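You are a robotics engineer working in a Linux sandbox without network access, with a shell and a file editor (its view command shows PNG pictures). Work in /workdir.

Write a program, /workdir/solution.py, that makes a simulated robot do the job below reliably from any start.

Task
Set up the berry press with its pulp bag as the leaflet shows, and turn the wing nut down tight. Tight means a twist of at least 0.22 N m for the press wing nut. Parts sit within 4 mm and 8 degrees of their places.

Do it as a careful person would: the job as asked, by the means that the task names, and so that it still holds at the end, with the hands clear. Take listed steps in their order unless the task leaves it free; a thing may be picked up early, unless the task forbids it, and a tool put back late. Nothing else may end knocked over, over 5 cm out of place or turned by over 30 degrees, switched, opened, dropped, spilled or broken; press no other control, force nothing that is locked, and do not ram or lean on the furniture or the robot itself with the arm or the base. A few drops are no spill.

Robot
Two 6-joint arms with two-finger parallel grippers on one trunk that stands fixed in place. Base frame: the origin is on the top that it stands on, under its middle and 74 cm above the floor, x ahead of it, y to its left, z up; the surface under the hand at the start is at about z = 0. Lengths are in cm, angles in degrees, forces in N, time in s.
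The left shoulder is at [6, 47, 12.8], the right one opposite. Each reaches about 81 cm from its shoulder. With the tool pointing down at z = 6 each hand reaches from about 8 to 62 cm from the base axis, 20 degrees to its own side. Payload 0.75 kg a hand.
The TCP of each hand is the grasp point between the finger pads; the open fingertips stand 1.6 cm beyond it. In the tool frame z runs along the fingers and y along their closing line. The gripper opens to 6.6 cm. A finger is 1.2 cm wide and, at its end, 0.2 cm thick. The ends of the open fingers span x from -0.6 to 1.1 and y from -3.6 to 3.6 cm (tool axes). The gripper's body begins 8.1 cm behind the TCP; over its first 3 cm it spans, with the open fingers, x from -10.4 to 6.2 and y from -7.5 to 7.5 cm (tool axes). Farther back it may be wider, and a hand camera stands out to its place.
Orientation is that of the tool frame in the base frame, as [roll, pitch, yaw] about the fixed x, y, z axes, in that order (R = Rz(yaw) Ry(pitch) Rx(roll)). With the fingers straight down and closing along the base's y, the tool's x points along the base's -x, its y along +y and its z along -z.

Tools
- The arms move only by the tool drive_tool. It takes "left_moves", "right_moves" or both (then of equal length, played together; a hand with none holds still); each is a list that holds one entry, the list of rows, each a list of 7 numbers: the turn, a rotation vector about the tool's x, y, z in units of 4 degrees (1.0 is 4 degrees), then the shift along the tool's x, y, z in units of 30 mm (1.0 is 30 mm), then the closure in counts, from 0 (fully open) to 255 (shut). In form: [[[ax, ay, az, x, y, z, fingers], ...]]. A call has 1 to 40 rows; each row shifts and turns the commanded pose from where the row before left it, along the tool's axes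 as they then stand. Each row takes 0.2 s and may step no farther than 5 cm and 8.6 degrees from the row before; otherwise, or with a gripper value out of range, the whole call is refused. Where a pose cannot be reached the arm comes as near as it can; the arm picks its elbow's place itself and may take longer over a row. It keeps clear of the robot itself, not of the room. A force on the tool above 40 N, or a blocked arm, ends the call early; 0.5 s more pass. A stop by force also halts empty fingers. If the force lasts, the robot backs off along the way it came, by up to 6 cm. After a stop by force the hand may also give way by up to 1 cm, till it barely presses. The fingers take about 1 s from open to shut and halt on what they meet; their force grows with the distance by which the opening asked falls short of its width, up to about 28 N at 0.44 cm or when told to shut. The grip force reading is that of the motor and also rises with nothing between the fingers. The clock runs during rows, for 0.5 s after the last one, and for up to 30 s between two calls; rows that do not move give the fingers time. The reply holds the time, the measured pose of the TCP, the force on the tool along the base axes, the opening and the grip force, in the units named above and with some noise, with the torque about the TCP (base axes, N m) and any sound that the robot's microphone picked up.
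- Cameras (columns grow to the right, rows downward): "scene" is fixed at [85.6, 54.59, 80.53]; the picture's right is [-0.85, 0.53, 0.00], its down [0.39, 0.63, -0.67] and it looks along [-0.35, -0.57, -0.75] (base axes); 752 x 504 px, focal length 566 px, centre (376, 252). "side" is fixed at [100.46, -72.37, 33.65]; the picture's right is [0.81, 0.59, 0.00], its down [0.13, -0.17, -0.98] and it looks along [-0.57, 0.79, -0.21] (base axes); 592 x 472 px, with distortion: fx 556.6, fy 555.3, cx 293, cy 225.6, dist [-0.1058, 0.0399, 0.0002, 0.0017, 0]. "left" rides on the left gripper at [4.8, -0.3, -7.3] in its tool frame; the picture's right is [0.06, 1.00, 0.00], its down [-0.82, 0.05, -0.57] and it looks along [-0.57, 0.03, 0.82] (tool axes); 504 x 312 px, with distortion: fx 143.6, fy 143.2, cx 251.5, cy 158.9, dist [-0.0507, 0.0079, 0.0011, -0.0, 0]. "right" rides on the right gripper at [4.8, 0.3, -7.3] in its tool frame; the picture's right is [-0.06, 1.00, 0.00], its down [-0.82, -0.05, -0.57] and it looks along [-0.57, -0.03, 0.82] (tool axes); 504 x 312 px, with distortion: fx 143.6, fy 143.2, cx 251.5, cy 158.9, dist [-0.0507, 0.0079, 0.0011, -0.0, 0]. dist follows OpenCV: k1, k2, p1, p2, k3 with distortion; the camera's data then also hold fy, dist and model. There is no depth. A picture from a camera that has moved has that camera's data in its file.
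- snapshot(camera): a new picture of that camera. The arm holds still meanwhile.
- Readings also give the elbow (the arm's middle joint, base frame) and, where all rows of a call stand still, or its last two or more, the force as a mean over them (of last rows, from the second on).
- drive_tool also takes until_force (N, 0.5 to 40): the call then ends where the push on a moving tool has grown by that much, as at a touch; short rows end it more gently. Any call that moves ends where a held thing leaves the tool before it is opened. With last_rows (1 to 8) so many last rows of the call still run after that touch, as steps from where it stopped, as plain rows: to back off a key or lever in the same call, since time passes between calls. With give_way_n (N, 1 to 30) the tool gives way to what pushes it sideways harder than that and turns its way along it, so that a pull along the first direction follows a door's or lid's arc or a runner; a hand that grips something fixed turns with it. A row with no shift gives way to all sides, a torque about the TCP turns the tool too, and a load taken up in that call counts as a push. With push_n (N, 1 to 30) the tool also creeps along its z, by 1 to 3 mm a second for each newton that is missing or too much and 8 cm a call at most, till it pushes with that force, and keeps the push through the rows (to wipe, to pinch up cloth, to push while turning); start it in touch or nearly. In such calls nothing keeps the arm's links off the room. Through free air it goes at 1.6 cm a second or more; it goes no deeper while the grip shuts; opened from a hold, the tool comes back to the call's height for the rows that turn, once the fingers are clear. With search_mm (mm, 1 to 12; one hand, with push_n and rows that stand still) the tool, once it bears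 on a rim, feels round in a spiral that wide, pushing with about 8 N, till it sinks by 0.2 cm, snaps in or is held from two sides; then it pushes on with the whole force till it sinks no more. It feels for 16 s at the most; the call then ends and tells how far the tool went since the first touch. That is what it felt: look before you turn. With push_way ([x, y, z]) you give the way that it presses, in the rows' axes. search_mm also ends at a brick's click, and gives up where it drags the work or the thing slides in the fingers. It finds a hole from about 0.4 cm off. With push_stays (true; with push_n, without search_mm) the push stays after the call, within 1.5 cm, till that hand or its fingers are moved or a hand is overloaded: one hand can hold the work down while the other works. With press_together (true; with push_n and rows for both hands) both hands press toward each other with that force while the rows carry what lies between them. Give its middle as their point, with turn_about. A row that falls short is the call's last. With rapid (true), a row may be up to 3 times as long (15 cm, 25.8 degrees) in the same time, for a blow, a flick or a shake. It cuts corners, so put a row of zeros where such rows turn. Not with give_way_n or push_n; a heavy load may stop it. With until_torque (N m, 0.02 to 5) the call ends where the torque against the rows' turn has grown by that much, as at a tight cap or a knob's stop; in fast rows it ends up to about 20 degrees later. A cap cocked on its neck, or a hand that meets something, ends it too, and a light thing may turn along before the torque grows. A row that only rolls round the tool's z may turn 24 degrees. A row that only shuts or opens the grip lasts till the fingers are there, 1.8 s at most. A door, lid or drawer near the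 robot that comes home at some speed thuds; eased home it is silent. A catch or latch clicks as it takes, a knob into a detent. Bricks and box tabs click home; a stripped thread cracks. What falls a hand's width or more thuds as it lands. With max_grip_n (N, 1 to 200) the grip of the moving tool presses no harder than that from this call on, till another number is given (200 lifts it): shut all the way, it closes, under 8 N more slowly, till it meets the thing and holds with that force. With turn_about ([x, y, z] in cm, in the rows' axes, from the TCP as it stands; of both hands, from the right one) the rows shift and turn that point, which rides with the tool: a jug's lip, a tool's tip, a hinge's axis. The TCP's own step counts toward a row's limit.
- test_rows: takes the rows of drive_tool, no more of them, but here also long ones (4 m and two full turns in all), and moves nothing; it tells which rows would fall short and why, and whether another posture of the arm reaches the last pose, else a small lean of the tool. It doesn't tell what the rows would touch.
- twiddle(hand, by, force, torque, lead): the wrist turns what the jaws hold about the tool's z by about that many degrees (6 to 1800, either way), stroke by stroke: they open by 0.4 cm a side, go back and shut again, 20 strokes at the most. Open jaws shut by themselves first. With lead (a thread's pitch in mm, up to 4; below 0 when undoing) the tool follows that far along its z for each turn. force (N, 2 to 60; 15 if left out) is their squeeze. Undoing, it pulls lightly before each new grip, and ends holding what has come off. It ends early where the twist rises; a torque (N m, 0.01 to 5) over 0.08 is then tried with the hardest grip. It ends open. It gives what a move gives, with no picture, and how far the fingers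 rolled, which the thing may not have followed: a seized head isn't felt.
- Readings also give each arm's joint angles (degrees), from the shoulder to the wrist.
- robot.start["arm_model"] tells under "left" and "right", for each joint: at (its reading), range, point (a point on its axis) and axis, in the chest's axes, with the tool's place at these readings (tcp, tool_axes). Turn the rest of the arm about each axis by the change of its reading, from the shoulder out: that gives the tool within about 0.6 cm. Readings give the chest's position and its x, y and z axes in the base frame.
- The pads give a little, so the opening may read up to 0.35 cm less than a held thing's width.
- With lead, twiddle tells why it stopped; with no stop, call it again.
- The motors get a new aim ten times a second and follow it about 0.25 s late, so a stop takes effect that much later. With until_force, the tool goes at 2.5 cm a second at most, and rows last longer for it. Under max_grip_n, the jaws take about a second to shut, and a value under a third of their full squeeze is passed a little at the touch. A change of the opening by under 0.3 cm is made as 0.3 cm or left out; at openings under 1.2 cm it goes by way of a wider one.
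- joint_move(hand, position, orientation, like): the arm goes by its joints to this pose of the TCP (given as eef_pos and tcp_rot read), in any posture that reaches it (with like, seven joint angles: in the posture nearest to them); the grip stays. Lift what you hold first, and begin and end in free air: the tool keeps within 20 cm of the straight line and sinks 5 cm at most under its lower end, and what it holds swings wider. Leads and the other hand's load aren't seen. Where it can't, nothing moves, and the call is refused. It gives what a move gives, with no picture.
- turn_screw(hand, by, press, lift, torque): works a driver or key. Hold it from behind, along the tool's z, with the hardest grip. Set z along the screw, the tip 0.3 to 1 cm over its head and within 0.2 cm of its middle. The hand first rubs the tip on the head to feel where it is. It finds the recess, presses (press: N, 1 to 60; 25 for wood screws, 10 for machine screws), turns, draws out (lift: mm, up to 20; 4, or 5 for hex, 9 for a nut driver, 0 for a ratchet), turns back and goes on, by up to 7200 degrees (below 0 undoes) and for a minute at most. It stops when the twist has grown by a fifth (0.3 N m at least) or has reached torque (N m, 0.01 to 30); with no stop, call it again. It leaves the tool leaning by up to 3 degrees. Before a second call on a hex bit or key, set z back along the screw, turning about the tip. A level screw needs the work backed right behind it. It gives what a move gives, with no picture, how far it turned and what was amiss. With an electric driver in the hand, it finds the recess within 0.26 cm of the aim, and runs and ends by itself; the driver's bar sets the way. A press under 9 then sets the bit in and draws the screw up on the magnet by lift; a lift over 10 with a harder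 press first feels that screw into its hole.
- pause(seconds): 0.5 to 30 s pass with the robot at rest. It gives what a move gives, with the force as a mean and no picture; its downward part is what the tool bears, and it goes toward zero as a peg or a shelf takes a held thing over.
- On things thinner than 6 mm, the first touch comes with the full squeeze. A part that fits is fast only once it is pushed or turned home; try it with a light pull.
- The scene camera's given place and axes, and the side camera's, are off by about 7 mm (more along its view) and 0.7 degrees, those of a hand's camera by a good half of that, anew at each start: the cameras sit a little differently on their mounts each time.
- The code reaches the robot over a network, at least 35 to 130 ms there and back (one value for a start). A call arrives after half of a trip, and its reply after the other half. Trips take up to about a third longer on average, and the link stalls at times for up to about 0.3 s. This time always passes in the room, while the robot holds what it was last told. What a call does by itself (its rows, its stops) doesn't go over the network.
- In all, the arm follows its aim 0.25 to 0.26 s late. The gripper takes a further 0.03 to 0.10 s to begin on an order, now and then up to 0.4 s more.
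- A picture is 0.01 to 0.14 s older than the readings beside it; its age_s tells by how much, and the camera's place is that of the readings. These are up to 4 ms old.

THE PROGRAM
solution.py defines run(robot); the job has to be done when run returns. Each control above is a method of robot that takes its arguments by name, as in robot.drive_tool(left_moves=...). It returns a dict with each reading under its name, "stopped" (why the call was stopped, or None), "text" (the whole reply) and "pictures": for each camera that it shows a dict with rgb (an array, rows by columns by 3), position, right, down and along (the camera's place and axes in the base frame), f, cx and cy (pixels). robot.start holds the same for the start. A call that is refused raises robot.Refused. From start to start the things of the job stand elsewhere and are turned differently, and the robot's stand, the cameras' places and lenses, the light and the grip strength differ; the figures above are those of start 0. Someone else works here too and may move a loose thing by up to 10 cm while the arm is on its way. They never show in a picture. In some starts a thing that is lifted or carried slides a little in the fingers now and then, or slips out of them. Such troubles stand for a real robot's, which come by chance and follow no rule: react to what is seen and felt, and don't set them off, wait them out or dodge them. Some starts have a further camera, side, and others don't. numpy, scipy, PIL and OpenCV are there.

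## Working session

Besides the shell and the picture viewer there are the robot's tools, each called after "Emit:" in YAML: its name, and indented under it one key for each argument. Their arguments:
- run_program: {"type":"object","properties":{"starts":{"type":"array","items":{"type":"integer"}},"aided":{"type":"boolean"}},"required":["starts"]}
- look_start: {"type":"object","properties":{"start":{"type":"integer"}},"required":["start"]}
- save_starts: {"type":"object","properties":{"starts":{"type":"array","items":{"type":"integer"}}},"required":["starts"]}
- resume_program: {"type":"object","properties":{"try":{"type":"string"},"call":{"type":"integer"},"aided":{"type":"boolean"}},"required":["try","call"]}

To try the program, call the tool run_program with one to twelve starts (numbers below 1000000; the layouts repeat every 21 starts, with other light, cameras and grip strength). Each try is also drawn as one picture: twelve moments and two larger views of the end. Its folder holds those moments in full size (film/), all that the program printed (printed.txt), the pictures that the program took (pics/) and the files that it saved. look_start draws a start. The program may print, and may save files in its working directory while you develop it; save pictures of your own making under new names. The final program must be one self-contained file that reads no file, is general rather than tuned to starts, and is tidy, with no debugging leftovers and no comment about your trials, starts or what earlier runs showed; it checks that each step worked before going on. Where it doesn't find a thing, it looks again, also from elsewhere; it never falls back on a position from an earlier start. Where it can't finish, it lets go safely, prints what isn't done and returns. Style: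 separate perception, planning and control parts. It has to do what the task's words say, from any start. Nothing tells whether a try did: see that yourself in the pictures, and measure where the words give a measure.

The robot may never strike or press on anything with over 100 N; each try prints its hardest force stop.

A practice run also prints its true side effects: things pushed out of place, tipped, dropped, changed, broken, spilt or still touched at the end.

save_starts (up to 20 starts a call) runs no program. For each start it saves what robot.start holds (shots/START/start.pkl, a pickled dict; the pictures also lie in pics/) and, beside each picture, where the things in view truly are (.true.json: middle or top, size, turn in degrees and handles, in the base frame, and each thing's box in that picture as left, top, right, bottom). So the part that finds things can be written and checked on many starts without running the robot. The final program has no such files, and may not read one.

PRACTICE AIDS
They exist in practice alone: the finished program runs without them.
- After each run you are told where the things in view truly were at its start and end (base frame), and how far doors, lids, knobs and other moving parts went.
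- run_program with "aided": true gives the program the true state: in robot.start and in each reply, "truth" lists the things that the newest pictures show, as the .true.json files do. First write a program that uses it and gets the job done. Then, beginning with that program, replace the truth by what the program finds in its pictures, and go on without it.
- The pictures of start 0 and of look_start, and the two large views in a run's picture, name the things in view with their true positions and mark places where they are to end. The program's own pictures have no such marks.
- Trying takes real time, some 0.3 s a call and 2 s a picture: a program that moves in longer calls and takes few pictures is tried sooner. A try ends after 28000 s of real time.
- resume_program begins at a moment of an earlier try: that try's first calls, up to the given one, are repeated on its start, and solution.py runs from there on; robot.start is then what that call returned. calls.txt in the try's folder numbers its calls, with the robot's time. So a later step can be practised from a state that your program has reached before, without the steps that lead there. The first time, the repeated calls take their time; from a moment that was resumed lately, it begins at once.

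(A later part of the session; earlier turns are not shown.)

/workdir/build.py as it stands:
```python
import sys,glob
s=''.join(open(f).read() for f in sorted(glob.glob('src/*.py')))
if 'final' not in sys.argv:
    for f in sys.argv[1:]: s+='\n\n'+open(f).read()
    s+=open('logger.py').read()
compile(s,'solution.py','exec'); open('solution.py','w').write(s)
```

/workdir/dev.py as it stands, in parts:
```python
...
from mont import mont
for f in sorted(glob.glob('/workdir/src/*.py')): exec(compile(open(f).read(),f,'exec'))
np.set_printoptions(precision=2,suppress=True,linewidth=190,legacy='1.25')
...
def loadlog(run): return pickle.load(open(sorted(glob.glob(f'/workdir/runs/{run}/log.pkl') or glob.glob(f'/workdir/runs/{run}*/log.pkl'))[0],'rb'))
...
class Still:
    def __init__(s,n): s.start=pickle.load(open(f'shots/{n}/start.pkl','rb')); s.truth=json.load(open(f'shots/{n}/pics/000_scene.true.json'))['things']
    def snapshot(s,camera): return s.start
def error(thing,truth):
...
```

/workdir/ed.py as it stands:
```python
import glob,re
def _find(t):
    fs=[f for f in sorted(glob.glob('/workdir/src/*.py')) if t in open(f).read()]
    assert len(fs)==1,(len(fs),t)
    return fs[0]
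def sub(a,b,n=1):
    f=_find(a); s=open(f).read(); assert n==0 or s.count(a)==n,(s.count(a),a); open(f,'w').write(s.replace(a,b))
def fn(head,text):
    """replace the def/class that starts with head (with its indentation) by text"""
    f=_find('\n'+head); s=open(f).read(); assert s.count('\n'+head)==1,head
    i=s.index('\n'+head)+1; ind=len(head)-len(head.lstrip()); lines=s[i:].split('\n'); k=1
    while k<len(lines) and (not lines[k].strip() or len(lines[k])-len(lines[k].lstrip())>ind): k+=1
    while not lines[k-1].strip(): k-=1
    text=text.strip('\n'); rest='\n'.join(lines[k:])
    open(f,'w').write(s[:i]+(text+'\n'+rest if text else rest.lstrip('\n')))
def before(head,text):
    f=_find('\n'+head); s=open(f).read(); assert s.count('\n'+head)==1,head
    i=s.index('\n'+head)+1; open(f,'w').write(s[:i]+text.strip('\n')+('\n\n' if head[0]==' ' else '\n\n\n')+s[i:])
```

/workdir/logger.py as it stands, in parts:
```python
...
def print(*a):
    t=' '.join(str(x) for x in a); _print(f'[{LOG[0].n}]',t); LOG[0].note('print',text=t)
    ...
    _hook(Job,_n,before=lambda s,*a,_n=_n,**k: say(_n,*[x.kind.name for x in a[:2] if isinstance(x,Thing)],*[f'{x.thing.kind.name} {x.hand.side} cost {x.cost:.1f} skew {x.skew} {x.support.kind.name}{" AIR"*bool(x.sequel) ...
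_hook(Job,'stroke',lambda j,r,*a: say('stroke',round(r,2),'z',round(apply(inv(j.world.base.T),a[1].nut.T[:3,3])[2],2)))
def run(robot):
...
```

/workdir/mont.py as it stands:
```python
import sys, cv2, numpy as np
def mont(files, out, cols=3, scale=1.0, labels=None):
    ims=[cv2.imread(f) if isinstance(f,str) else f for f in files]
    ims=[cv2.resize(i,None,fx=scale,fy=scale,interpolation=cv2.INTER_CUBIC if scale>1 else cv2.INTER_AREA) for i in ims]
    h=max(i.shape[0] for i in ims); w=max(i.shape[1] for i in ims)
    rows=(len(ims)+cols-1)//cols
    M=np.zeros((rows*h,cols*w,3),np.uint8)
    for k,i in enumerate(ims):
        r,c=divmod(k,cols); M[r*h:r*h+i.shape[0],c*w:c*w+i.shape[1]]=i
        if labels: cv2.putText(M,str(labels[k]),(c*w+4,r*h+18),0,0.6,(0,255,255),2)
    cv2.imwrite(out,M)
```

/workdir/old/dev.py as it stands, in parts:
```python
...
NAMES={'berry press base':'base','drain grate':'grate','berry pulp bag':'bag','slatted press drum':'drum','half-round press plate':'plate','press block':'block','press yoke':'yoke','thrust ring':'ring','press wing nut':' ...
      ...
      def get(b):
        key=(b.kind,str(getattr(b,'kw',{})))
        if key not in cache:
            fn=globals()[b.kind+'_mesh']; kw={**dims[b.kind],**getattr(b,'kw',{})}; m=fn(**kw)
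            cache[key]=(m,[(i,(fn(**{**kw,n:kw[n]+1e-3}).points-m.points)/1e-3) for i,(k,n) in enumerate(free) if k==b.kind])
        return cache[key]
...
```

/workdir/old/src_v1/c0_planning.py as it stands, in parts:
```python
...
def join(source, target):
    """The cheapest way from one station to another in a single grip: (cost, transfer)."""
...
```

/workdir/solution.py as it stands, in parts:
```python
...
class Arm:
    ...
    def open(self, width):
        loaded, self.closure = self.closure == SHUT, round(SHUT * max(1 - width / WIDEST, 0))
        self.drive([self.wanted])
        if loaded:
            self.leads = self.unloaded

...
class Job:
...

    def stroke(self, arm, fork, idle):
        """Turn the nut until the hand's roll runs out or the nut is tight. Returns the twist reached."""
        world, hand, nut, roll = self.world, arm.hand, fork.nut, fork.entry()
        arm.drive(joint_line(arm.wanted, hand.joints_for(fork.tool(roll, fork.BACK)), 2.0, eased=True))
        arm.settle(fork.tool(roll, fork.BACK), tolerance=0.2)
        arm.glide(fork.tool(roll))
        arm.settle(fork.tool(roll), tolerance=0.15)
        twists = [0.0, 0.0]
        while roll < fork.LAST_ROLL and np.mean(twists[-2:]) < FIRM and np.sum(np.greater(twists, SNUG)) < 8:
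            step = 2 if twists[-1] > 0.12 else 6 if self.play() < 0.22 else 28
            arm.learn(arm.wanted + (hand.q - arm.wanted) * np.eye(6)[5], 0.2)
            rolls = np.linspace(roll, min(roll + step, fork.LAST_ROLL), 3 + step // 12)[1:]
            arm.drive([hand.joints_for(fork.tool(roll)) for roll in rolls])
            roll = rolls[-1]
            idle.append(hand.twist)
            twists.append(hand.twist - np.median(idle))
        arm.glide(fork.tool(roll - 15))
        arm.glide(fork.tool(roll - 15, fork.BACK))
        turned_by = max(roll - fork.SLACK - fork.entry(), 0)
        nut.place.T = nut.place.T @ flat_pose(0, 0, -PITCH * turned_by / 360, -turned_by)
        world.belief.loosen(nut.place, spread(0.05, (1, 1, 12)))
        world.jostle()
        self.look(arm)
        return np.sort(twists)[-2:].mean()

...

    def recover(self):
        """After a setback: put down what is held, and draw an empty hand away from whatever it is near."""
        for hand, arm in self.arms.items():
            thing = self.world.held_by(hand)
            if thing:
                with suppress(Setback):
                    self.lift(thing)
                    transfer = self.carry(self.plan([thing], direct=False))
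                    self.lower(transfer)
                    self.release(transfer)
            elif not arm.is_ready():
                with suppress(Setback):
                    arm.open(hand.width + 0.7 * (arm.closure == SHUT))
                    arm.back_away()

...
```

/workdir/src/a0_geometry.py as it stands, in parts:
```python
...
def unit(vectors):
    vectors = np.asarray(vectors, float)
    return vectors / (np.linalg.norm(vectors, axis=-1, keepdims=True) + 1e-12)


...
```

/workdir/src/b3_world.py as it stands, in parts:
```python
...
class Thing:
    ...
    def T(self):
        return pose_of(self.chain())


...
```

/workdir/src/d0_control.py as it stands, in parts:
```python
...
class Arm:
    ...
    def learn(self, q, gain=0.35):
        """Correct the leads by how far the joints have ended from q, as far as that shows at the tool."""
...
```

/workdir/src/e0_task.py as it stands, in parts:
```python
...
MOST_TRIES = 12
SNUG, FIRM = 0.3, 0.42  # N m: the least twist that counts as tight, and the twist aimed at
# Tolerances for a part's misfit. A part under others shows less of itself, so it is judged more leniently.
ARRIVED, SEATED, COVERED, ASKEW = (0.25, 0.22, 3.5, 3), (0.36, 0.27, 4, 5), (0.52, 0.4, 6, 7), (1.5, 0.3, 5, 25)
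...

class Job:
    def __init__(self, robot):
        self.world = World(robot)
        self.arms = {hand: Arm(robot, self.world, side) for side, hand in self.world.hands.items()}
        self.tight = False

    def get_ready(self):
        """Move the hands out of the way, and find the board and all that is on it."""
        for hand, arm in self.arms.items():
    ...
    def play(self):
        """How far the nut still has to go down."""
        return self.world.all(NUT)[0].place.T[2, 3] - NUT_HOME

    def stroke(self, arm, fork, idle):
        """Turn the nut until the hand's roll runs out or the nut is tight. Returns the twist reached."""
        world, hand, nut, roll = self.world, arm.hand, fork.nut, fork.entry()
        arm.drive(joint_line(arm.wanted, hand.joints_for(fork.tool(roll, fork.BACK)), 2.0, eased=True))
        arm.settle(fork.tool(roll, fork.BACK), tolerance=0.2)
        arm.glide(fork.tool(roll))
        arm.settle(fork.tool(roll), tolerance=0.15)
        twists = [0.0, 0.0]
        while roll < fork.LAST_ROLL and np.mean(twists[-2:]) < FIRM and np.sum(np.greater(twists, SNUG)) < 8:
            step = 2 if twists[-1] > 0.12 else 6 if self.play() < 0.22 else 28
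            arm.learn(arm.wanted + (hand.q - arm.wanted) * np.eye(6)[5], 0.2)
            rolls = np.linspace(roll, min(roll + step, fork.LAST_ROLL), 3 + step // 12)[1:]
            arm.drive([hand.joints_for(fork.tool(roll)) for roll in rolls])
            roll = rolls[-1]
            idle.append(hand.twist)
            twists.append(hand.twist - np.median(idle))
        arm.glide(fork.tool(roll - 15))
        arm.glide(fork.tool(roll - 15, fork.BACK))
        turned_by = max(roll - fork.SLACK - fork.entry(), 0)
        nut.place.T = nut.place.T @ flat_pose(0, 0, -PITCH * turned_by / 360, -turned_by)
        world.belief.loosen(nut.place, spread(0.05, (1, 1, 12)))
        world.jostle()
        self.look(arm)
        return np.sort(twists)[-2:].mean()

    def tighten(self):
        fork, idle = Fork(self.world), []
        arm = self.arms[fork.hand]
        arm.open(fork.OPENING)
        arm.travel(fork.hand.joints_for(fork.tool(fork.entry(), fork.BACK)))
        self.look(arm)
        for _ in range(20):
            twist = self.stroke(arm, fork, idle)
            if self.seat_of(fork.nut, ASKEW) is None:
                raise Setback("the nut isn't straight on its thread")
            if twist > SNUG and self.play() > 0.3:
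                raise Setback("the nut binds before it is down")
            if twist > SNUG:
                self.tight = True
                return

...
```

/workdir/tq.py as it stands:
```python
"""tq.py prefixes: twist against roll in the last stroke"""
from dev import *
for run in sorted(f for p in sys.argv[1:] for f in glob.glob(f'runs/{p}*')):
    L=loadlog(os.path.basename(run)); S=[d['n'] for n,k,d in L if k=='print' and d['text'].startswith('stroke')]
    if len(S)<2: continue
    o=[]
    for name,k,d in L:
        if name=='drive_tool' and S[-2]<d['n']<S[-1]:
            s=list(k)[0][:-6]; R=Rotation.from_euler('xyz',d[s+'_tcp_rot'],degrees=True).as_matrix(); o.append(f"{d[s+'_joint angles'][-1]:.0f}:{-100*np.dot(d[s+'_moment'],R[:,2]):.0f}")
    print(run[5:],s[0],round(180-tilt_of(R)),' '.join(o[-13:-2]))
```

```bash
cd /workdir && export OMP_NUM_THREADS=1 OPENBLAS_NUM_THREADS=1 && cat > tmp/e.py <<'EOF'
import sys; sys.path.insert(0,'/workdir')
from ed import *
sub('''SNUG, FIRM = 0.3, 0.42  # N m: the least twist that counts as tight, and the twist aimed at
''','''# Twists on the nut in N m. The hand reads more than the nut gets, so they lie well over what the job asks for.
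TOUCHING, BITING, SNUG, FIRM = 0.05, 0.12, 0.33, 0.42
''')
before('class Job:','''
def is_tight(twists):
    """Whether the twists of a stroke have become firm, or have stayed snug for a good while."""
    return np.mean(twists[-2:]) > FIRM or np.sum(np.greater(twists, SNUG)) >= 8
''')
sub('''until the hand's roll runs out or the nut is tight. Returns the twist reached."""''','''until the hand's roll runs out or the nut is tight. Returns whether it is tight."""''')
sub('''        while roll < fork.LAST_ROLL and np.mean(twists[-2:]) < FIRM and np.sum(np.greater(twists, SNUG)) < 8:
            step = 2 if twists[-1] > 0.12 else 6 if self.play() < 0.22 else 28
            arm.learn(arm.wanted + (hand.q - arm.wanted) * np.eye(6)[5], 0.2)
''','''        while roll < fork.LAST_ROLL and not is_tight(twists):
            step = 2 if twists[-1] > BITING else 6 if self.play() < 0.22 else 28
            if twists[-1] < TOUCHING:  # under load the hand has to yield to the wings, or it drags the press
                arm.learn(arm.wanted + (hand.q - arm.wanted) * np.eye(6)[5], 0.2)
''')
sub('''        return np.sort(twists)[-2:].mean()
''','''        return is_tight(twists)
''')
sub('''            twist = self.stroke(arm, fork, idle)
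''','''            tight = self.stroke(arm, fork, idle)
''')
sub('''            if twist > SNUG and self.play() > 0.3:''','''            if tight and self.play() > 0.3:''')
sub('''            if twist > SNUG:
''','''            if tight:
''')
EOF
python tmp/e.py && python unused.py && python tq.py 040 041 && cat > bs.py <<'EOF'
from dev import *
o=[]
for run in sorted(f for p in sys.argv[1:] for f in glob.glob(f'runs/{p}*')):
    L=loadlog(os.path.basename(run)); B=[u for name,k,d in L if name!='note' for u in d.get('truth') or [] if 'base' in u['name']]
    o.append(f"{run[14:]}:{np.linalg.norm(np.subtract(B[0]['centre'],B[-1]['centre'])):.1f}/{B[-1]['yaw']-B[0]['yaw']:.0f}")
print(' '.join(o))
EOF
python bs.py 036 037 038 040 041
```

```text
[] 2179
040_start108 r 19 36:31 38:34 40:38 42:37 44:48 46:44 48:46 50:50 52:51 53:58 55:63
040_start117 r 17 -1:28 1:25 7:40 9:43 11:39 13:41 15:50 17:45 19:55 20:54 22:60
040_start123 l 17 -105:35 -107:32 -109:33 -111:35 -113:43 -115:44 -117:52 -119:52 -121:51 -123:60 -125:57
040_start124 l 18 -108:22 -114:31 -116:36 -118:37 -120:40 -122:45 -124:53 -126:55 -128:52 -129:57 -131:63
040_start125 r 20 13:32 15:32 16:36 18:42 21:39 22:42 24:35 27:50 29:41 31:59 32:57
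040_start126 r 17 42:34 44:24 50:40 51:39 53:38 55:45 58:51 59:52 61:51 63:62 65:61
040_start127 l 28 -96:25 -102:37 -104:30 -106:32 -108:40 -110:43 -111:56 -114:58 -116:54 -118:59 -119:64
040_start128 r 15 29:25 34:33 36:39 38:42 40:47 42:44 44:47 46:51 48:53 50:60 52:61
041_start130 r 16 25:28 27:36 29:34 31:38 33:47 35:46 37:53 39:47 41:61 43:52 45:62
041_start131 r 15 75:28 77:29 80:32 81:34 84:40 86:42 87:47 89:52 91:52 93:58 95:60
041_start132 r 14 53:31 55:35 57:36 59:41 61:38 63:43 65:46 67:49 69:52 71:55 73:59
041_start133 r 17 40:35 42:33 44:35 46:32 48:42 50:43 52:47 54:47 56:52 58:61 60:64
041_start134 r 13 21:28 27:35 29:38 31:43 33:42 35:50 37:43 39:46 41:55 43:63 44:60
041_start135 l 20 -110:36 -112:37 -114:36 -116:35 -118:22 -124:41 -126:45 -128:53 -130:53 -132:52 -133:65
041_start136 r 22 2:35 4:23 9:44 12:44 13:50 15:41 17:46 19:57 21:57 23:62 25:67
041_start137 r 22 136:36 138:29 144:42 146:42 148:37 150:40 152:44 154:46 156:28 162:45 163:50
041_start139 r 15 88:23 94:28 96:32 98:35 100:35 102:36 104:40 106:49 108:54 109:54 111:58
041_start140 r 19 3:32 5:31 7:33 9:31 11:28 17:48 19:48 21:53 22:57 24:60 26:60
041_start141 l 18 -87:11 -93:12 -98:30 -100:30 -102:39 -104:37 -106:45 -108:48 -110:53 -112:59 -114:63
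041_start142 l 19 -95:29 -97:31 -99:37 -100:40 -103:38 -105:40 -107:40 -109:42 -111:46 -113:56 -114:60
12:0.0/0 18:0.0/0 19:0.1/-1 20:0.0/0 3:0.1/-1 8:0.0/0 100:0.0/0 101:0.1/-1 102:0.0/0 103:0.1/-1 104:0.1/0 105:0.0/0 106:0.0/0 107:0.0/-1 108:0.1/0 109:0.0/-1 110:0.1/0 111:0.0/-1 112:0.0/0 113:0.0/0 114:0.0/0 115:0.0/0 116:0.0/0 108:0.0/0 117:0.0/0 123:0.0/0 124:0.1/0 125:0.1/0 126:0.1/0 127:0.1/-1 128:0.0/-1 130:0.1/-2 131:0.1/0 132:0.0/-1 133:0.0/0 134:0.0/0 135:0.0/0 136:0.6/-5 137:0.1/0 139:0.0/0 140:0.0/0 141:0.0/0 142:0.1/0
```

```bash
cd /workdir && python build.py && python - <<'EOF'
import re
s=open('/workdir/solution.py').read(); i=s.index('    def stroke'); print(s[i:s.index('    def recover')])
EOF
```

```text
    def stroke(self, arm, fork, idle):
        """Turn the nut until the hand's roll runs out or the nut is tight. Returns whether it is tight."""
        world, hand, nut, roll = self.world, arm.hand, fork.nut, fork.entry()
        arm.drive(joint_line(arm.wanted, hand.joints_for(fork.tool(roll, fork.BACK)), 2.0, eased=True))
        arm.settle(fork.tool(roll, fork.BACK), tolerance=0.2)
        arm.glide(fork.tool(roll))
        arm.settle(fork.tool(roll), tolerance=0.15)
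        twists = [0.0, 0.0]
        while roll < fork.LAST_ROLL and not is_tight(twists):
            step = 2 if twists[-1] > BITING else 6 if self.play() < 0.22 else 28
            if twists[-1] < TOUCHING:  # under load the hand has to yield to the wings, or it drags the press
                arm.learn(arm.wanted + (hand.q - arm.wanted) * np.eye(6)[5], 0.2)
            rolls = np.linspace(roll, min(roll + step, fork.LAST_ROLL), 3 + step // 12)[1:]
            arm.drive([hand.joints_for(fork.tool(roll)) for roll in rolls])
            roll = rolls[-1]
            idle.append(hand.twist)
            twists.append(hand.twist - np.median(idle))
        arm.glide(fork.tool(roll - 15))
        arm.glide(fork.tool(roll - 15, fork.BACK))
        turned_by = max(roll - fork.SLACK - fork.entry(), 0)
        nut.place.T = nut.place.T @ flat_pose(0, 0, -PITCH * turned_by / 360, -turned_by)
        world.belief.loosen(nut.place, spread(0.05, (1, 1, 12)))
        world.jostle()
        self.look(arm)
        return is_tight(twists)

    def tighten(self):
        fork, idle = Fork(self.world), []
        arm = self.arms[fork.hand]
        arm.open(fork.OPENING)
        arm.travel(fork.hand.joints_for(fork.tool(fork.entry(), fork.BACK)))
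        self.look(arm)
        for _ in range(20):
            tight = self.stroke(arm, fork, idle)
            if self.seat_of(fork.nut, ASKEW) is None:
                raise Setback("the nut isn't straight on its thread")
            if tight and self.play() > 0.3:
                raise Setback("the nut binds before it is down")
            if tight:
                self.tight = True
                return
```

Emit:
run_program:
  starts: [136,137,143,144,145,146,147,148,149,150]
  aided: true

```text
start 136: the program ran to its end; ended at 969 s after 825 calls; force stops 0; side effects: none; picture: runs/042_start136/film.png
truly, at the start (base frame, cm): berry press base middle [46.0, -2.2, 9.3], turned 83.0 degrees; drain grate middle [61.3, -9.2, 2.2], turned 158.0 degrees; berry pulp bag middle [57.2, -35.0, 2.9], turned 49.0 degrees; slatted press drum middle [39.8, -22.5, 4.4], turned 83.0 degrees; half-round press plate middle [41.1, 15.6, 2.5], turned 83.0 degrees; press block middle [47.4, 24.1, 1.9], turned 85.0 degrees; half-round press plate middle [51.3, 14.3, 2.5], turned -97.0 degrees; press block middle [43.9, 30.9, 1.9], turned 69.0 degrees; press yoke middle [62.5, 6.1, 2.2], turned -126.0 degrees; thrust ring middle [67.8, 24.0, 1.4], turned 81.0 degrees; press wing nut middle [60.2, 30.1, 2.3], turned 125.0 degrees; leaflet middle [24.3, 0.7, 14.2], turned 83.0 degrees; project board middle [40.6, -1.5, 0.5], turned 83.0 degrees
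truly, at the end (base frame, cm): berry press base middle [46.0, -2.2, 9.3], turned 83.0 degrees; slatted press drum middle [45.9, -2.1, 7.2], turned 12.0 degrees; half-round press plate middle [43.4, -1.7, 9.9], turned 82.0 degrees; press block middle [45.8, -4.2, 11.9], turned -98.0 degrees; half-round press plate middle [48.5, -2.4, 9.9], turned -97.0 degrees; press block middle [46.4, 0.0, 11.9], turned -97.0 degrees; press yoke middle [46.0, -2.2, 13.6], turned -98.0 degrees; thrust ring middle [45.9, -2.2, 15.4], turned 44.0 degrees; press wing nut middle [46.0, -2.2, 18.3], turned 114.0 degrees; leaflet middle [24.3, 0.6, 14.2], turned 83.0 degrees; project board middle [40.6, -1.5, 0.5], turned 83.0 degrees
[820] Giving up: type numpy.bool doesn't define __round__ method
[825] Not done: the nut isn't tight

start 137: the program ran to its end; ended at 905 s after 774 calls; force stops 0; side effects: none; picture: runs/042_start137/film.png
truly, at the start (base frame, cm): berry press base middle [44.7, -0.2, 9.3], turned 89.0 degrees; drain grate middle [62.7, -3.9, 2.2], turned -9.0 degrees; berry pulp bag middle [55.7, -29.7, 2.9], turned -151.0 degrees; slatted press drum middle [41.0, -21.2, 4.4], turned 89.0 degrees; half-round press plate middle [37.8, 16.9, 2.5], turned 89.0 degrees; press block middle [43.0, 26.0, 1.9], turned 91.0 degrees; half-round press plate middle [48.0, 16.8, 2.5], turned -91.0 degrees; press block middle [37.7, 33.7, 1.9], turned 34.0 degrees; press yoke middle [61.3, 14.9, 2.2], turned -165.0 degrees; thrust ring middle [62.4, 33.4, 1.4], turned -63.0 degrees; press wing nut middle [60.0, 22.7, 2.3], turned -45.0 degrees; leaflet middle [22.8, 0.0, 14.2], turned 89.0 degrees; project board middle [39.2, -0.1, 0.5],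 turned 89.0 degrees
truly, at the end (base frame, cm): berry press base middle [44.7, -0.2, 9.3], turned 89.0 degrees; berry pulp bag middle [44.6, -0.4, 6.3], turned -104.0 degrees; slatted press drum middle [44.5, -0.1, 7.2], turned 3.0 degrees; half-round press plate middle [42.1, -0.2, 9.9], turned 90.0 degrees; press block middle [44.5, -2.3, 11.9], turned 90.0 degrees; half-round press plate middle [47.3, -0.3, 9.9], turned -90.0 degrees; press block middle [44.7, 1.8, 11.9], turned 90.0 degrees; press yoke middle [44.8, -0.2, 13.6], turned 90.0 degrees; thrust ring middle [44.7, -0.2, 15.4], turned 176.0 degrees; press wing nut middle [44.7, -0.2, 18.2], turned 125.0 degrees; leaflet middle [22.8, 0.0, 14.2], turned 89.0 degrees; project board middle [39.2, -0.1, 0.5], turned 89.0 degrees
[768] Giving up: type numpy.bool doesn't define __round__ method
[774] Not done: the nut isn't tight

start 143: the program ran to its end; ended at 883 s after 757 calls; force stops 0; side effects: none; picture: runs/042_start143/film.png
truly, at the start (base frame, cm): berry press base middle [43.2, 0.4, 9.3], turned 95.0 degrees; drain grate middle [57.5, -9.9, 2.2], turned 95.0 degrees; berry pulp bag middle [55.8, -32.4, 2.9], turned 83.0 degrees; slatted press drum middle [42.4, -19.5, 4.4], turned -81.0 degrees; half-round press plate middle [34.7, 16.8, 2.5], turned 95.0 degrees; press block middle [39.0, 26.4, 1.9], turned 97.0 degrees; half-round press plate middle [44.9, 17.6, 2.5], turned -85.0 degrees; press block middle [35.5, 32.7, 1.9], turned -61.0 degrees; press yoke middle [62.4, 17.4, 2.2], turned -97.0 degrees; thrust ring middle [62.4, 3.8, 1.4], turned 7.0 degrees; press wing nut middle [28.0, 30.5, 2.3], turned -74.0 degrees; leaflet middle [21.4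, -1.3, 14.2], turned 95.0 degrees; project board middle [37.7, 0.0, 0.5], turned 95.0 degrees
truly, at the end (base frame, cm): berry press base middle [43.1, 0.4, 9.3], turned 95.0 degrees; berry pulp bag middle [43.0, 0.4, 6.3], turned 122.0 degrees; slatted press drum middle [43.2, 0.5, 7.2], turned -133.0 degrees; half-round press plate middle [40.5, 0.2, 9.9], turned 94.0 degrees; press block middle [43.3, -1.7, 11.9], turned 95.0 degrees; half-round press plate middle [45.9, 0.6, 9.9], turned -86.0 degrees; press block middle [43.1, 2.5, 11.9], turned 94.0 degrees; press yoke middle [43.1, 0.5, 13.6], turned -85.0 degrees; thrust ring middle [43.1, 0.5, 15.4], turned -13.0 degrees; press wing nut middle [43.1, 0.4, 18.3], turned -154.0 degrees; leaflet middle [21.4, -1.3, 14.2], turned 95.0 degrees; project board middle [37.7, 0.0, 0.5], turned 95.0 degrees
[401]  find block True was 0.20 moved 5.5 [27.5 -3.4 -0.1] tilt 0
[401]     match 0.68 err 0.6 true tilt 0 z 1.9
[401] Setback: the block isn't where it was
[752] Giving up: type numpy.bool doesn't define __round__ method
[757] Not done: the nut isn't tight

start 144: the program ran to its end; ended at 783 s after 716 calls; force stops 0; side effects: none; picture: runs/042_start144/film.png
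truly, at the start (base frame, cm): berry press base middle [43.2, 4.1, 9.3], turned 93.0 degrees; drain grate middle [60.9, 0.3, 2.2], turned -129.0 degrees; berry pulp bag middle [58.2, -27.7, 2.9], turned -89.0 degrees; slatted press drum middle [42.0, -15.6, 4.4], turned -113.0 degrees; half-round press plate middle [35.2, 20.7, 2.5], turned 93.0 degrees; press block middle [28.6, 29.7, 1.9], turned 93.0 degrees; half-round press plate middle [45.4, 21.3, 2.5], turned -87.0 degrees; press block middle [46.9, 38.0, 1.9], turned 136.0 degrees; press yoke middle [54.8, 22.5, 2.2], turned -142.0 degrees; thrust ring middle [46.4, 30.4, 1.4], turned 54.0 degrees; press wing nut middle [60.0, 37.7, 2.3], turned -99.0 degrees; leaflet middle [21.4, 2.9, 14.2], turned 93.0 degrees; project board middle [37.7, 3.8, 0.5], turned 93.0 degrees
truly, at the end (base frame, cm): berry press base middle [43.2, 4.1, 9.3], turned 93.0 degrees; berry pulp bag middle [43.0, 3.9, 6.3], turned -54.0 degrees; slatted press drum middle [43.2, 4.1, 7.2], turned -177.0 degrees; half-round press plate middle [40.6, 4.0, 9.9], turned 93.0 degrees; press block middle [43.2, 2.1, 11.9], turned -87.0 degrees; half-round press plate middle [45.8, 4.3, 9.9], turned -87.0 degrees; press block middle [43.1, 6.3, 11.9], turned -86.0 degrees; press yoke middle [43.2, 4.1, 13.6], turned -87.0 degrees; thrust ring middle [43.2, 4.0, 15.4], turned 6.0 degrees; press wing nut middle [43.2, 4.1, 18.3], turned -156.0 degrees; project board middle [37.7, 3.8, 0.5], turned 93.0 degrees; leaflet middle [21.4, 2.9, 14.2], turned 93.0 degrees
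[711] Giving up: type numpy.bool doesn't define __round__ method
[716] Not done: the nut isn't tight

start 145: the program ran to its end; ended at 951 s after 828 calls; force stops 0; side effects: none; picture: runs/042_start145/film.png
truly, at the start (base frame, cm): berry press base middle [42.5, 3.0, 9.3], turned 96.0 degrees; drain grate middle [60.5, 2.9, 2.2], turned -38.0 degrees; berry pulp bag middle [57.7, -18.6, 2.9], turned 176.0 degrees; slatted press drum middle [41.4, -18.3, 4.4], turned 96.0 degrees; half-round press plate middle [33.5, 19.1, 2.5], turned 96.0 degrees; press block middle [37.5, 28.8, 1.9], turned 98.0 degrees; half-round press plate middle [43.7, 20.2, 2.5], turned -84.0 degrees; press block middle [45.1, 36.2, 1.9], turned -8.0 degrees; press yoke middle [55.6, 24.4, 2.2], turned -153.0 degrees; thrust ring middle [57.5, 14.5, 1.4], turned 137.0 degrees; press wing nut middle [54.7, 36.7, 2.3], turned -121.0 degrees; leaflet middle [20.7, 0.5, 14.2], turned 96.0 degrees; project board middle [37.0, 2.4, 0.5], turned 96.0 degrees
truly, at the end (base frame, cm): berry press base middle [42.5, 3.3, 9.3], turned 94.0 degrees; berry pulp bag middle [42.5, 3.3, 6.3], turned 109.0 degrees; slatted press drum middle [42.4, 3.3, 7.2], turned 18.0 degrees; half-round press plate middle [39.9, 3.1, 9.9], turned 97.0 degrees; press block middle [42.6, 1.3, 11.9], turned -83.0 degrees; half-round press plate middle [45.1, 3.7, 9.9], turned -83.0 degrees; press block middle [42.1, 5.5, 11.9], turned -83.0 degrees; press yoke middle [42.4, 3.3, 13.6], turned 96.0 degrees; thrust ring middle [42.4, 3.3, 15.4], turned 122.0 degrees; press wing nut middle [42.5, 3.3, 18.2], turned -157.0 degrees; project board middle [37.0, 2.4, 0.5], turned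 96.0 degrees; leaflet middle [20.7, 0.5, 14.2], turned 96.0 degrees
[552]  find block True was 0.04 moved 10.6 [25.9  2.  -0. ] tilt 0
[552]     match 0.69 err 0.6 true tilt 0 z 1.9
[823] Giving up: type numpy.bool doesn't define __round__ method
[828] Not done: the nut isn't tight

start 146: the program ran to its end; ended at 921 s after 760 calls; force stops 0; side effects: none; picture: runs/042_start146/film.png
truly, at the start (base frame, cm): berry press base middle [46.2, -3.1, 9.3], turned 84.0 degrees; drain grate middle [62.8, -7.1, 2.2], turned 148.0 degrees; berry pulp bag middle [55.4, -34.0, 2.9], turned -34.0 degrees; slatted press drum middle [40.7, -23.7, 4.4], turned 84.0 degrees; half-round press plate middle [40.8, 14.5, 2.5], turned 84.0 degrees; press block middle [46.8, 23.2, 1.9], turned 86.0 degrees; half-round press plate middle [51.0, 13.5, 2.5], turned -96.0 degrees; press block middle [39.1, 26.4, 1.9], turned 160.0 degrees; press yoke middle [63.2, 27.4, 2.2], turned -24.0 degrees; thrust ring middle [67.0, 20.6, 1.4], turned 21.0 degrees; press wing nut middle [46.7, 27.3, 2.3], turned -3.0 degrees; leaflet middle [24.4, -1.0, 14.2], turned 84.0 degrees; project board middle [40.7, -2.6, 0.5], turned 84.0 degrees
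truly, at the end (base frame, cm): berry press base middle [46.2, -3.2, 9.3], turned 84.0 degrees; berry pulp bag middle [46.1, -3.3, 6.3], turned 18.0 degrees; slatted press drum middle [46.1, -3.1, 7.2], turned 68.0 degrees; half-round press plate middle [43.5, -2.9, 9.9], turned 85.0 degrees; press block middle [46.0, -5.3, 11.9], turned -95.0 degrees; half-round press plate middle [48.8, -3.4, 9.9], turned -95.0 degrees; press block middle [46.4, -1.1, 11.9], turned -95.0 degrees; press yoke middle [46.2, -3.1, 13.6], turned -95.0 degrees; thrust ring middle [46.2, -3.2, 15.4], turned -14.0 degrees; press wing nut middle [46.2, -3.2, 18.3], turned -63.0 degrees; leaflet middle [24.4, -1.0, 14.2], turned 84.0 degrees; project board middle [40.7, -2.6, 0.5], turned 84.0 degrees
[754] Giving up: type numpy.bool doesn't define __round__ method
[760] Not done: the nut isn't tight

start 147: the program ran to its end; ended at 858 s after 723 calls; force stops 0; side effects: none; picture: runs/042_start147/film.png
truly, at the start (base frame, cm): berry press base middle [40.2, -1.3, 9.3], turned 87.0 degrees; drain grate middle [53.1, -13.5, 2.2], turned 87.0 degrees; berry pulp bag middle [51.0, -31.5, 2.9], turned 25.0 degrees; slatted press drum middle [35.6, -22.1, 4.4], turned 87.0 degrees; half-round press plate middle [33.9, 16.0, 2.5], turned 87.0 degrees; press block middle [39.5, 25.0, 1.9], turned 89.0 degrees; half-round press plate middle [52.3, 15.6, 2.5], turned 103.0 degrees; press block middle [29.7, 29.8, 1.9], turned -81.0 degrees; press yoke middle [57.2, -2.7, 2.2], turned 30.0 degrees; thrust ring middle [41.1, 31.1, 1.4], turned -81.0 degrees; press wing nut middle [50.6, 34.9, 1.7], turned -98.0 degrees; leaflet middle [18.3, -0.2, 14.2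], turned 87.0 degrees; project board middle [34.7, -1.0, 0.5], turned 87.0 degrees
truly, at the end (base frame, cm): berry press base middle [40.2, -1.3, 9.3], turned 87.0 degrees; berry pulp bag middle [40.3, -1.4, 6.3], turned -11.0 degrees; slatted press drum middle [40.2, -1.2, 7.2], turned 76.0 degrees; half-round press plate middle [42.8, -1.5, 9.9], turned -93.0 degrees; press block middle [40.2, 0.8, 11.9], turned -93.0 degrees; half-round press plate middle [37.4, -1.2, 9.9], turned 87.0 degrees; press block middle [40.0, -3.4, 11.9], turned 87.0 degrees; press yoke middle [40.1, -1.4, 13.6], turned 88.0 degrees; thrust ring middle [40.1, -1.3, 15.4], turned -53.0 degrees; press wing nut middle [40.2, -1.3, 18.2], turned -52.0 degrees; project board middle [34.7, -1.0, 0.5], turned 87.0 degrees; leaflet middle [18.3, -0.2, 14.2], turned 87.0 degrees
[717] Giving up: type numpy.bool doesn't define __round__ method
[723] Not done: the nut isn't tight

start 148: the program ran to its end; ended at 1130 s after 921 calls; force stops 0; side effects: none; picture: runs/042_start148/film.png
truly, at the start (base frame, cm): berry press base middle [51.0, 1.3, 9.3], turned 97.0 degrees; drain grate middle [62.5, -12.2, 2.2], turned 100.0 degrees; berry pulp bag middle [63.2, -32.5, 2.7], turned -7.0 degrees; slatted press drum middle [50.0, -20.0, 4.4], turned 97.0 degrees; half-round press plate middle [41.9, 17.3, 2.5], turned 97.0 degrees; press block middle [45.8, 27.1, 1.9], turned 99.0 degrees; half-round press plate middle [64.8, 21.4, 2.5], turned -29.0 degrees; press block middle [46.4, 36.5, 1.7], turned 4.0 degrees; press yoke middle [59.5, 32.5, 2.2], turned -145.0 degrees; thrust ring middle [53.4, 15.1, 1.4], turned -121.0 degrees; press wing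 nut middle [36.2, 32.6, 2.3], turned 107.0 degrees; leaflet middle [29.2, -1.3, 14.2], turned 97.0 degrees; project board middle [45.5, 0.6, 0.5], turned 97.0 degrees
truly, at the end (base frame, cm): berry press base middle [50.9, 1.3, 9.3], turned 97.0 degrees; berry pulp bag middle [50.9, 1.3, 6.3], turned 36.0 degrees; slatted press drum middle [51.0, 1.4, 7.2], turned 36.0 degrees; half-round press plate middle [48.3, 1.0, 9.9], turned 97.0 degrees; press block middle [51.2, -0.8, 11.9], turned -83.0 degrees; half-round press plate middle [53.7, 1.7, 9.9], turned -83.0 degrees; press block middle [50.6, 3.5, 11.9], turned 97.0 degrees; press yoke middle [50.9, 1.3, 13.6], turned 97.0 degrees; thrust ring middle [50.9, 1.4, 15.4], turned -65.0 degrees; press wing nut middle [50.9, 1.3, 18.3], turned 27.0 degrees; leaflet middle [29.2, -1.3, 14.2], turned 97.0 degrees; project board middle [45.5, 0.6, 0.5], turned 97.0 degrees
[106] Setback: the right hand is empty
[116]  find grate True was 0.00 moved 3.0 [-17.5 -14.6   0. ] tilt 0
[116]     match 0.75 err 0.2 true tilt 0 z 2.2
[915] Giving up: type numpy.bool doesn't define __round__ method
[921] Not done: the nut isn't tight

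start 149: the program ran to its end; ended at 997 s after 884 calls; force stops 0; side effects: none; picture: runs/042_start149/film.png
truly, at the start (base frame, cm): berry press base middle [39.8, -0.5, 9.3], turned 84.0 degrees; drain grate middle [51.9, -13.4, 2.2], turned 84.0 degrees; berry pulp bag middle [48.4, -35.5, 2.9], turned -170.0 degrees; slatted press drum middle [34.0, -21.0, 4.4], turned 84.0 degrees; half-round press plate middle [34.6, 17.2, 2.5], turned 84.0 degrees; press block middle [40.7, 25.8, 1.9], turned 86.0 degrees; half-round press plate middle [45.2, 34.6, 2.3], turned -102.0 degrees; press block middle [58.0, 20.3, 1.9], turned 90.0 degrees; press yoke middle [46.8, 17.0, 2.2], turned -101.0 degrees; thrust ring middle [58.7, -1.0, 1.4], turned -81.0 degrees; press wing nut middle [56.2, 33.7, 1.8], turned -76.0 degrees; leaflet middle [18.0, 2.0, 14.2], turned 84.0 degrees; project board middle [34.3, 0.1, 0.5], turned 84.0 degrees
truly, at the end (base frame, cm): berry press base middle [39.8, -0.5, 9.3], turned 84.0 degrees; berry pulp bag middle [39.7, -0.6, 6.3], turned -109.0 degrees; slatted press drum middle [39.8, -0.6, 7.2], turned 10.0 degrees; half-round press plate middle [42.5, -0.8, 9.9], turned -96.0 degrees; press block middle [39.6, -2.6, 11.9], turned -97.0 degrees; half-round press plate middle [37.2, -0.2, 9.9], turned 84.0 degrees; press block middle [40.0, 1.6, 11.9], turned 84.0 degrees; press yoke middle [39.8, -0.5, 13.6], turned -96.0 degrees; thrust ring middle [39.8, -0.6, 15.4], turned -54.0 degrees; press wing nut middle [39.8, -0.5, 18.2], turned 129.0 degrees; leaflet middle [18.0, 1.9, 14.2], turned 84.0 degrees; project board middle [34.3, 0.1, 0.5], turned 84.0 degrees
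[333] Setback: the left hand is empty
[343]  find plate True was 0.00 moved 3.1 [35.2  0.9 -0.2] tilt 8
[343]     match 0.64 err 0.1 true tilt 8 z 2.3
[561] Setback: the left hand is empty
[571]  find block True was 0.00 moved 3.5 [26.3  1.5 -0.1] tilt 0
[571]     match 0.71 err 0.2 true tilt 0 z 1.9
[878] Giving up: type numpy.bool doesn't define __round__ method
[884] Not done: the nut isn't tight

start 150: the program ran to its end; ended at 897 s after 769 calls; force stops 0; side effects: none; picture: runs/042_start150/film.png
truly, at the start (base frame, cm): berry press base middle [40.7, 0.8, 9.3], turned 93.0 degrees; drain grate middle [54.8, -10.0, 2.2], turned 93.0 degrees; berry pulp bag middle [60.0, -25.3, 2.9], turned 92.0 degrees; slatted press drum middle [40.6, -25.4, 4.4], turned 153.0 degrees; half-round press plate middle [32.7, 17.3, 2.5], turned 93.0 degrees; press block middle [37.3, 26.8, 1.9], turned 95.0 degrees; half-round press plate middle [42.9, 17.9, 2.5], turned -87.0 degrees; press block middle [26.1, 29.7, 1.9], turned 19.0 degrees; press yoke middle [54.0, 20.7, 2.2], turned -6.0 degrees; thrust ring middle [62.8, -0.2, 1.0], turned -90.0 degrees; press wing nut middle [59.0, 27.4, 2.3], turned 161.0 degrees; leaflet middle [18.9, -0.5, 14.2], turned 93.0 degrees; project board middle [35.2, 0.4, 0.5], turned 93.0 degrees
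truly, at the end (base frame, cm): berry press base middle [40.7, 0.8, 9.3], turned 93.0 degrees; berry pulp bag middle [40.7, 0.7, 6.3], turned 160.0 degrees; slatted press drum middle [40.8, 0.7, 7.2], turned 82.0 degrees; half-round press plate middle [38.0, 0.6, 9.9], turned 93.0 degrees; press block middle [40.5, 2.8, 11.9], turned -86.0 degrees; half-round press plate middle [43.3, 0.9, 9.9], turned -87.0 degrees; press block middle [40.8, -1.3, 11.9], turned 93.0 degrees; press yoke middle [40.7, 0.8, 13.6], turned -86.0 degrees; thrust ring middle [40.8, 0.7, 15.4], turned -7.0 degrees; press wing nut middle [40.7, 0.8, 18.2], turned -51.0 degrees; project board middle [35.2, 0.4, 0.5], turned 93.0 degrees; leaflet middle [18.9, -0.5, 14.2], turned 93.0 degrees
[118] Setback: the right hand is empty
[128]  find bag True was 0.00 moved 13.6 [-27.3 -16.5  -0.1] tilt 0
[128]     match 0.67 err 0.3 true tilt 0 z 2.9
[422]  find block True was 0.02 moved 5.6 [20.8  3.1 -0.1] tilt 0
[422]     match 0.61 err 0.7 true tilt 0 z 1.9
[422] Setback: the block isn't where it was
[431]  find block True was 0.03 moved 3.8 [17.1  3.9 -0.1] tilt 0
[431]     match 0.73 err 0.8 true tilt 0 z 1.9
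[763] Giving up: type numpy.bool doesn't define __round__ method
[769] Not done: the nut isn't tight
```

```bash
cd /workdir && export OMP_NUM_THREADS=1 OPENBLAS_NUM_THREADS=1 && sed -i "s/say('stroke',round(r,2),/say('stroke',bool(r),/" logger.py && grep -n "'stroke'" logger.py && python mv.py 042 .2 | grep -v ' $'; python tl.py 042_start150 412 434 block | cut -c1-250; python tl.py 042_start145 | grep -v survey | cut -c1-90 | tr '\n' ';'
```

```text
42:_hook(Job,'stroke',lambda j,r,*a: say('stroke',bool(r),'z',round(apply(inv(j.world.base.T),a[1].nut.T[:3,3])[2],2)))
042_start145 194-205 [grasp bag left] base 0.3/-2
042_start150 489-496 [grasp block left] board 54.5/-1; 489-496 [grasp block left] leaflet 54.7/-1
412 l [42.6  31.83 26.37] lag [0.11 0.02 0.03] F [ 9 -2  3] w 2.21
413 l [42.55 31.85 26.34] lag [ 0.06  0.04 -0.  ] F [ 9 -2  4] w 6.6
417 LOOK ['scene', 'side', 'left', 'right']  block 0.79 [26.79 29.32  0.89] tilt 0.3 err [ 0.7  -0.38 -0.03 -1.29  0.31] block 0.75 [37.96 26.29  0.88] tilt 0.4 err [ 0.66 -0.51 -0.03 -0.45  0.39]
417 # grasp block left cost 1.6 skew 0 base lean 18
418 l [42.45 31.98 26.33] lag [-0.09  0.12 -0.05] F [ 1  0 -1] w 3.6
419 l [41.17 26.5   6.8 ] lag [-0.13  0.    0.01] F [-10   5   0] w 3.6
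422 LOOK ['left', 'scene', 'side']  block 0.84 [26.83 29.31  0.89] tilt 0.3 err [ 0.73 -0.39 -0.02 -1.31  0.32] block 0.02 [37.99 26.28  0.88] tilt 0.4 err [ 1.99  7.58 -0.03  0.52  0.39]
422 #  find block True was 0.02 moved 5.6 [20.8  3.1 -0.1] tilt 0
422 #     match 0.61 err 0.7 true tilt 0 z 1.9
422 # Setback: the block isn't where it was
422 # recover
423 l [41.16 26.49  6.75] lag [-0.13 -0.01  0.  ] F [-9  6 -1] w 3.6
424 l [41.09 26.51  7.2 ] lag [-0.07  0.02 -0.05] F [-4  2 -3] w 3.6
425 l [41.82 26.54 10.99] lag [-0.05  0.02 -0.16] F [ 0  0 -5] w 3.6
426 l [42.61 31.79 26.32] lag [ 0.08 -0.02 -0.03] F [ 8 -4  4] w 3.6
427 l [42.66 31.81 26.37] lag [0.12 0.   0.03] F [ 9 -5  5] w 6.6
431 LOOK ['scene', 'side', 'left', 'right']  block 0.81 [26.83 29.3   0.88] tilt 0.3 err [ 0.74 -0.39 -0.03 -1.31  0.32] block 0.03 [37.07 20.79  0.9 ] tilt 0.1 err [ 1.27  3.19 -0.01 -1.91  0.05]
431 #  find block True was 0.03 moved 3.8 [17.1  3.9 -0.1] tilt 0
431 #     match 0.73 err 0.8 true tilt 0 z 1.9
431 # grasp block left cost 1.6 skew 0 base lean 18
432 l [42.67 31.8  26.36] lag [ 0.09 -0.05 -0.02] F [ 9 -4  5] w 3.6
433 l [39.99 17.33  6.94] lag [0.17 0.03 0.14] F [-7  6  0] w 3.6
22 # grasp grate left cost 1.3 skew 0 base lean 45;39 # carry grate left cost 1.3 skew 0 base lean 45;46 # lower grate left cost 1.3 skew 0 base lean 45;101 # release grate left cost 1.3 skew 0 base lean 45;113 # grasp bag right cost 1.4 skew 0 base lean 34;129 # carry bag right cost 1.4 skew 0 base lean 34;137 # lower bag right cost 1.9 skew 0 base lean 33;177 # release bag right cost 1.9 skew 0 base lean 33;189 # grasp bag left cost 3.2 skew 0 base lean 34;206 # carry bag left cost 3.2 skew 0 base lean 34;210 # lower bag left cost 3.2 skew 0 base lean 34;251 # release bag left cost 3.2 skew 0 base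 lean 34;263 # grasp drum right cost 1.4 skew 0 base lean 36;279 # carry drum right cost 1.4 skew 0 base lean 36;284 # lower drum right cost 1.2 skew 0 base lean 36;342 # release drum right cost 1.2 skew 0 base lean 36;354 # grasp plate left cost 2.2 skew 0 base lean 18;372 # carry plate left cost 2.2 skew 0 base lean 18;377 # lower plate left cost 2.2 skew 0 base lean 18;413 # release plate left cost 2.2 skew 0 base lean 18;425 # grasp plate left cost 2.4 skew 0 base lean 18;440 # carry plate left cost 2.4 skew 0 base lean 18;444 # lower plate left cost 2.4 skew 0 base lean 18;477 # release plate left cost 2.4 skew 0 base lean 18;489 # grasp block left cost 1.8 skew 0 base lean 9;506 # carry block left cost 1.8 skew 0 base lean 9;510 # lower block left cost 1.8 skew 0 base lean 9;540 # release block left cost 1.8 skew 0 base lean 9;552 #  find block True was 0.04 moved 10.6 [25.9  2.  -0. ] tilt 0;552 #     match 0.69 err 0.6 true tilt 0 z 1.9;552 # grasp block left cost 1.7 skew 0 base lean 27;566 # carry block left cost 1.7 skew 0 base lean 27;571 # lower block left cost 1.7 skew 0 base lean 27;607 # release block left cost 1.7 skew 0 base lean 27;620 # grasp yoke left cost 0.6 skew 0 base lean 27;636 # carry yoke left cost 0.6 skew 0 base lean 27;641 # lower yoke left cost 0.6 skew 0 base lean 27;675 # release yoke left cost 0.6 skew 0 base lean 27;687 # grasp ring left cost 0.2 skew 0 base lean 18;704 # carry ring left cost 0.2 skew 0 base lean 18;708 # lower ring left cost 0.2 skew 0 base lean 18;740 # release ring left cost 0.2 skew 0 base lean 18;752 # grasp nut left cost 0.2 skew 0 base lean 18;770 # carry nut left cost 0.2 skew 0 base lean 18;774 # lower nut left cost 0.2 skew 0 base lean 18;794 # release nut left cost 0.2 skew 0 base lean 18;806 # tighten;823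 # Giving up: type numpy.bool doesn't define __round__ method;823 # recover;828 # Not done: the nut isn't tight;
```

```bash
cd /workdir && export OMP_NUM_THREADS=1 OPENBLAS_NUM_THREADS=1 && python tl.py 042_start145 165 206 "bag base" | cut -c1-220 | grep -E "LOOK|#|^(19[5-9]|20[0-5]|17[0-9])"; cat > bg.py <<'EOF'
from dev import *
o=[]
for run in sorted(f for p in sys.argv[1:] for f in glob.glob(f'runs/{p}*')):
    L=loadlog(os.path.basename(run)); s=run[14:]+':'; rel=False
    for name,k,d in L:
        if k=='print' and d['text'].startswith('release bag') and ' base ' in d['text']: rel=True; side=d['text'].split()[2]
        if k=='drive' and not rel: T=d['tool']
        if rel and name=='snapshot' and k['camera']=='scene':
            U={NAMES[u['name']]:u for u in d['truth']}
            if 'bag' in U and 'base' in U:
                e=np.subtract(U['bag']['centre'],U['base']['centre'])[:2]; a=unit(T[:2,2]); s+=f"({e@a:.1f},{a[0]*e[1]-a[1]*e[0]:.1f})"; rel=False
    o.append(s)
print(' '.join(o))
EOF
python bg.py 037 040 041 042
```

```text
170 r [42.41  3.49  4.94] lag [ 0.01 -0.02 -0.08] F [0 2 1] w 4.42
171 r [42.35  3.34  4.93] lag [ 0.    0.01 -0.13] F [ 9 12 -5] w 4.42
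172 r [42.31  3.37  4.94] lag [-0.04  0.03 -0.12] F [ 8 11 -7] w 4.42
173 r [42.26  3.36  4.91] lag [-0.08  0.02 -0.15] F [ 5  8 -6] w 4.42
174 r [42.3   3.34  5.02] lag [-0.04  0.   -0.04] F [ 6 10 -6] w 4.42
177 LOOK ['right', 'scene', 'side']  base 0.67 [42.36  3.36  0.91] tilt 0.2 err [-0.16  0.36  0.01  0.    0.16] bag 0.54 [42.14  3.31  5.03] tilt 9.2 err [-0.13  0.34  0.    0.    1.24]
177 # release bag right cost 1.9 skew 0 base lean 33
178 r [42.25  3.38  5.6 ] lag [0.05 0.06 0.5 ] F [ 5  6 -4] w 5.13
179 r [40.21  0.77  7.39] lag [-0.03  0.02 -0.09] F [ 2  1 -5] w 5.13
183 LOOK ['right', 'scene', 'side']  base 0.68 [42.34  3.37  0.91] tilt 0.2 err [-0.18  0.38  0.01  0.    0.15] bag 0.62 [41.98  3.45  4.31] tilt 0.7 err [-0.14  0.35  0.01  0.    0.66]
189 LOOK ['scene', 'side', 'left', 'right']  base 0.66 [42.36  3.38  0.91] tilt 0.1 err [-0.16  0.39  0.01  0.    0.15] bag 0.65 [42.01  3.45  4.32] tilt 0.7 err [-0.11  0.36  0.02  0.    0.71]
189 # grasp bag left cost 3.2 skew 0 base lean 34
195 LOOK ['left', 'scene', 'side']  base 0.66 [42.33  3.38  0.92] tilt 0.2 err [-0.19  0.39  0.02  0.    0.15] bag 0.58 [41.99  3.47  4.33] tilt 0.6 err [-0.13  0.38  0.03  0.    0.57]
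196 l [38.66  5.63  7.98] lag [ 0.02 -0.09 -0.08] F [-6  8  0] w 5.38
197 LOOK ['left']  base 0.65 [42.33  3.38  0.91] tilt 0.2 bag 0.43 [41.98  3.46  4.34] tilt 0.5
198 l [39.28  5.14  6.38] lag [-0.06 -0.06  0.11] F [-8 10  2] w 5.34
199 l [39.27  5.12  6.27] lag [-0.07 -0.09  0.01] F [-11  13   2] w 5.31
200 l [39.27  5.12  6.27] lag [-0.07 -0.09  0.01] F [-7  7  4] w 5.34
201 l [39.28  5.09  6.28] lag [-0.06 -0.11  0.02] F [-6  6  1] w 4.46
202 LOOK ['left']  base 0.65 [42.32  3.38  0.91] tilt 0.2 bag 0.37 [41.89  3.49  4.38] tilt 0.7
203 l [41.94  3.66 18.37] lag [ 0.08  0.13 -0.79] F [ 2  0 -8] w 4.44
206 LOOK ['left', 'scene', 'side']  base 0.6 [42.31  3.4   0.91] tilt 0.2 err [-0.22  0.11  0.01  0.    0.16] bag 0.61 [42.02  3.43 18.36] tilt 0.4 err [-0.09  0.32  0.16  0.   -0.63]
206 # carry bag left cost 3.2 skew 0 base lean 34
100:(0.0,-0.1) 101:(-0.1,-0.0) 102:(-0.1,-0.0) 103:(-0.2,0.3)(-0.2,-0.2) 104:(-0.3,0.0) 105:(-0.1,-0.0) 106:(-0.2,0.0) 107:(-0.1,-0.1) 108:(-0.3,0.1) 109:(0.0,-0.0) 110:(-0.3,0.0) 111:(-0.1,0.0) 108:(-0.2,-0.1) 117:(-0.0,-0.2) 123:(0.0,0.1) 124:(-0.2,0.1) 125:(-0.2,0.0) 126:(-0.1,-0.0) 127:(-0.2,0.0) 128:(-0.1,0.1) 130:(-0.2,0.1) 131:(-0.1,0.1) 132:(-0.0,-0.1) 133:(-0.1,-0.1) 134:(-0.1,0.1) 135:(-0.2,-0.1) 136:(-0.1,0.2) 137:(0.0,0.1) 139:(0.0,-0.0) 140:(-0.2,0.0) 141:(-0.2,-0.0) 142:(0.2,-0.2) 136:(0.0,0.2) 137:(-0.2,0.1) 143:(-0.2,0.0) 144:(-0.3,0.0) 145:(-0.1,0.4)(0.1,0.0) 146:(-0.1,0.1) 147:(-0.1,-0.1) 148:(-0.1,0.0) 149:(-0.0,0.1) 150:(-0.1,0.0)
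```

```bash
cd /workdir && python build.py && python -c "
import solution as s, numpy as np
print(s.is_tight([0,0,.5,.45]), s.is_tight([0.,0.]), bool(s.is_tight([.34]*8)))"
```

```text
True False True
```

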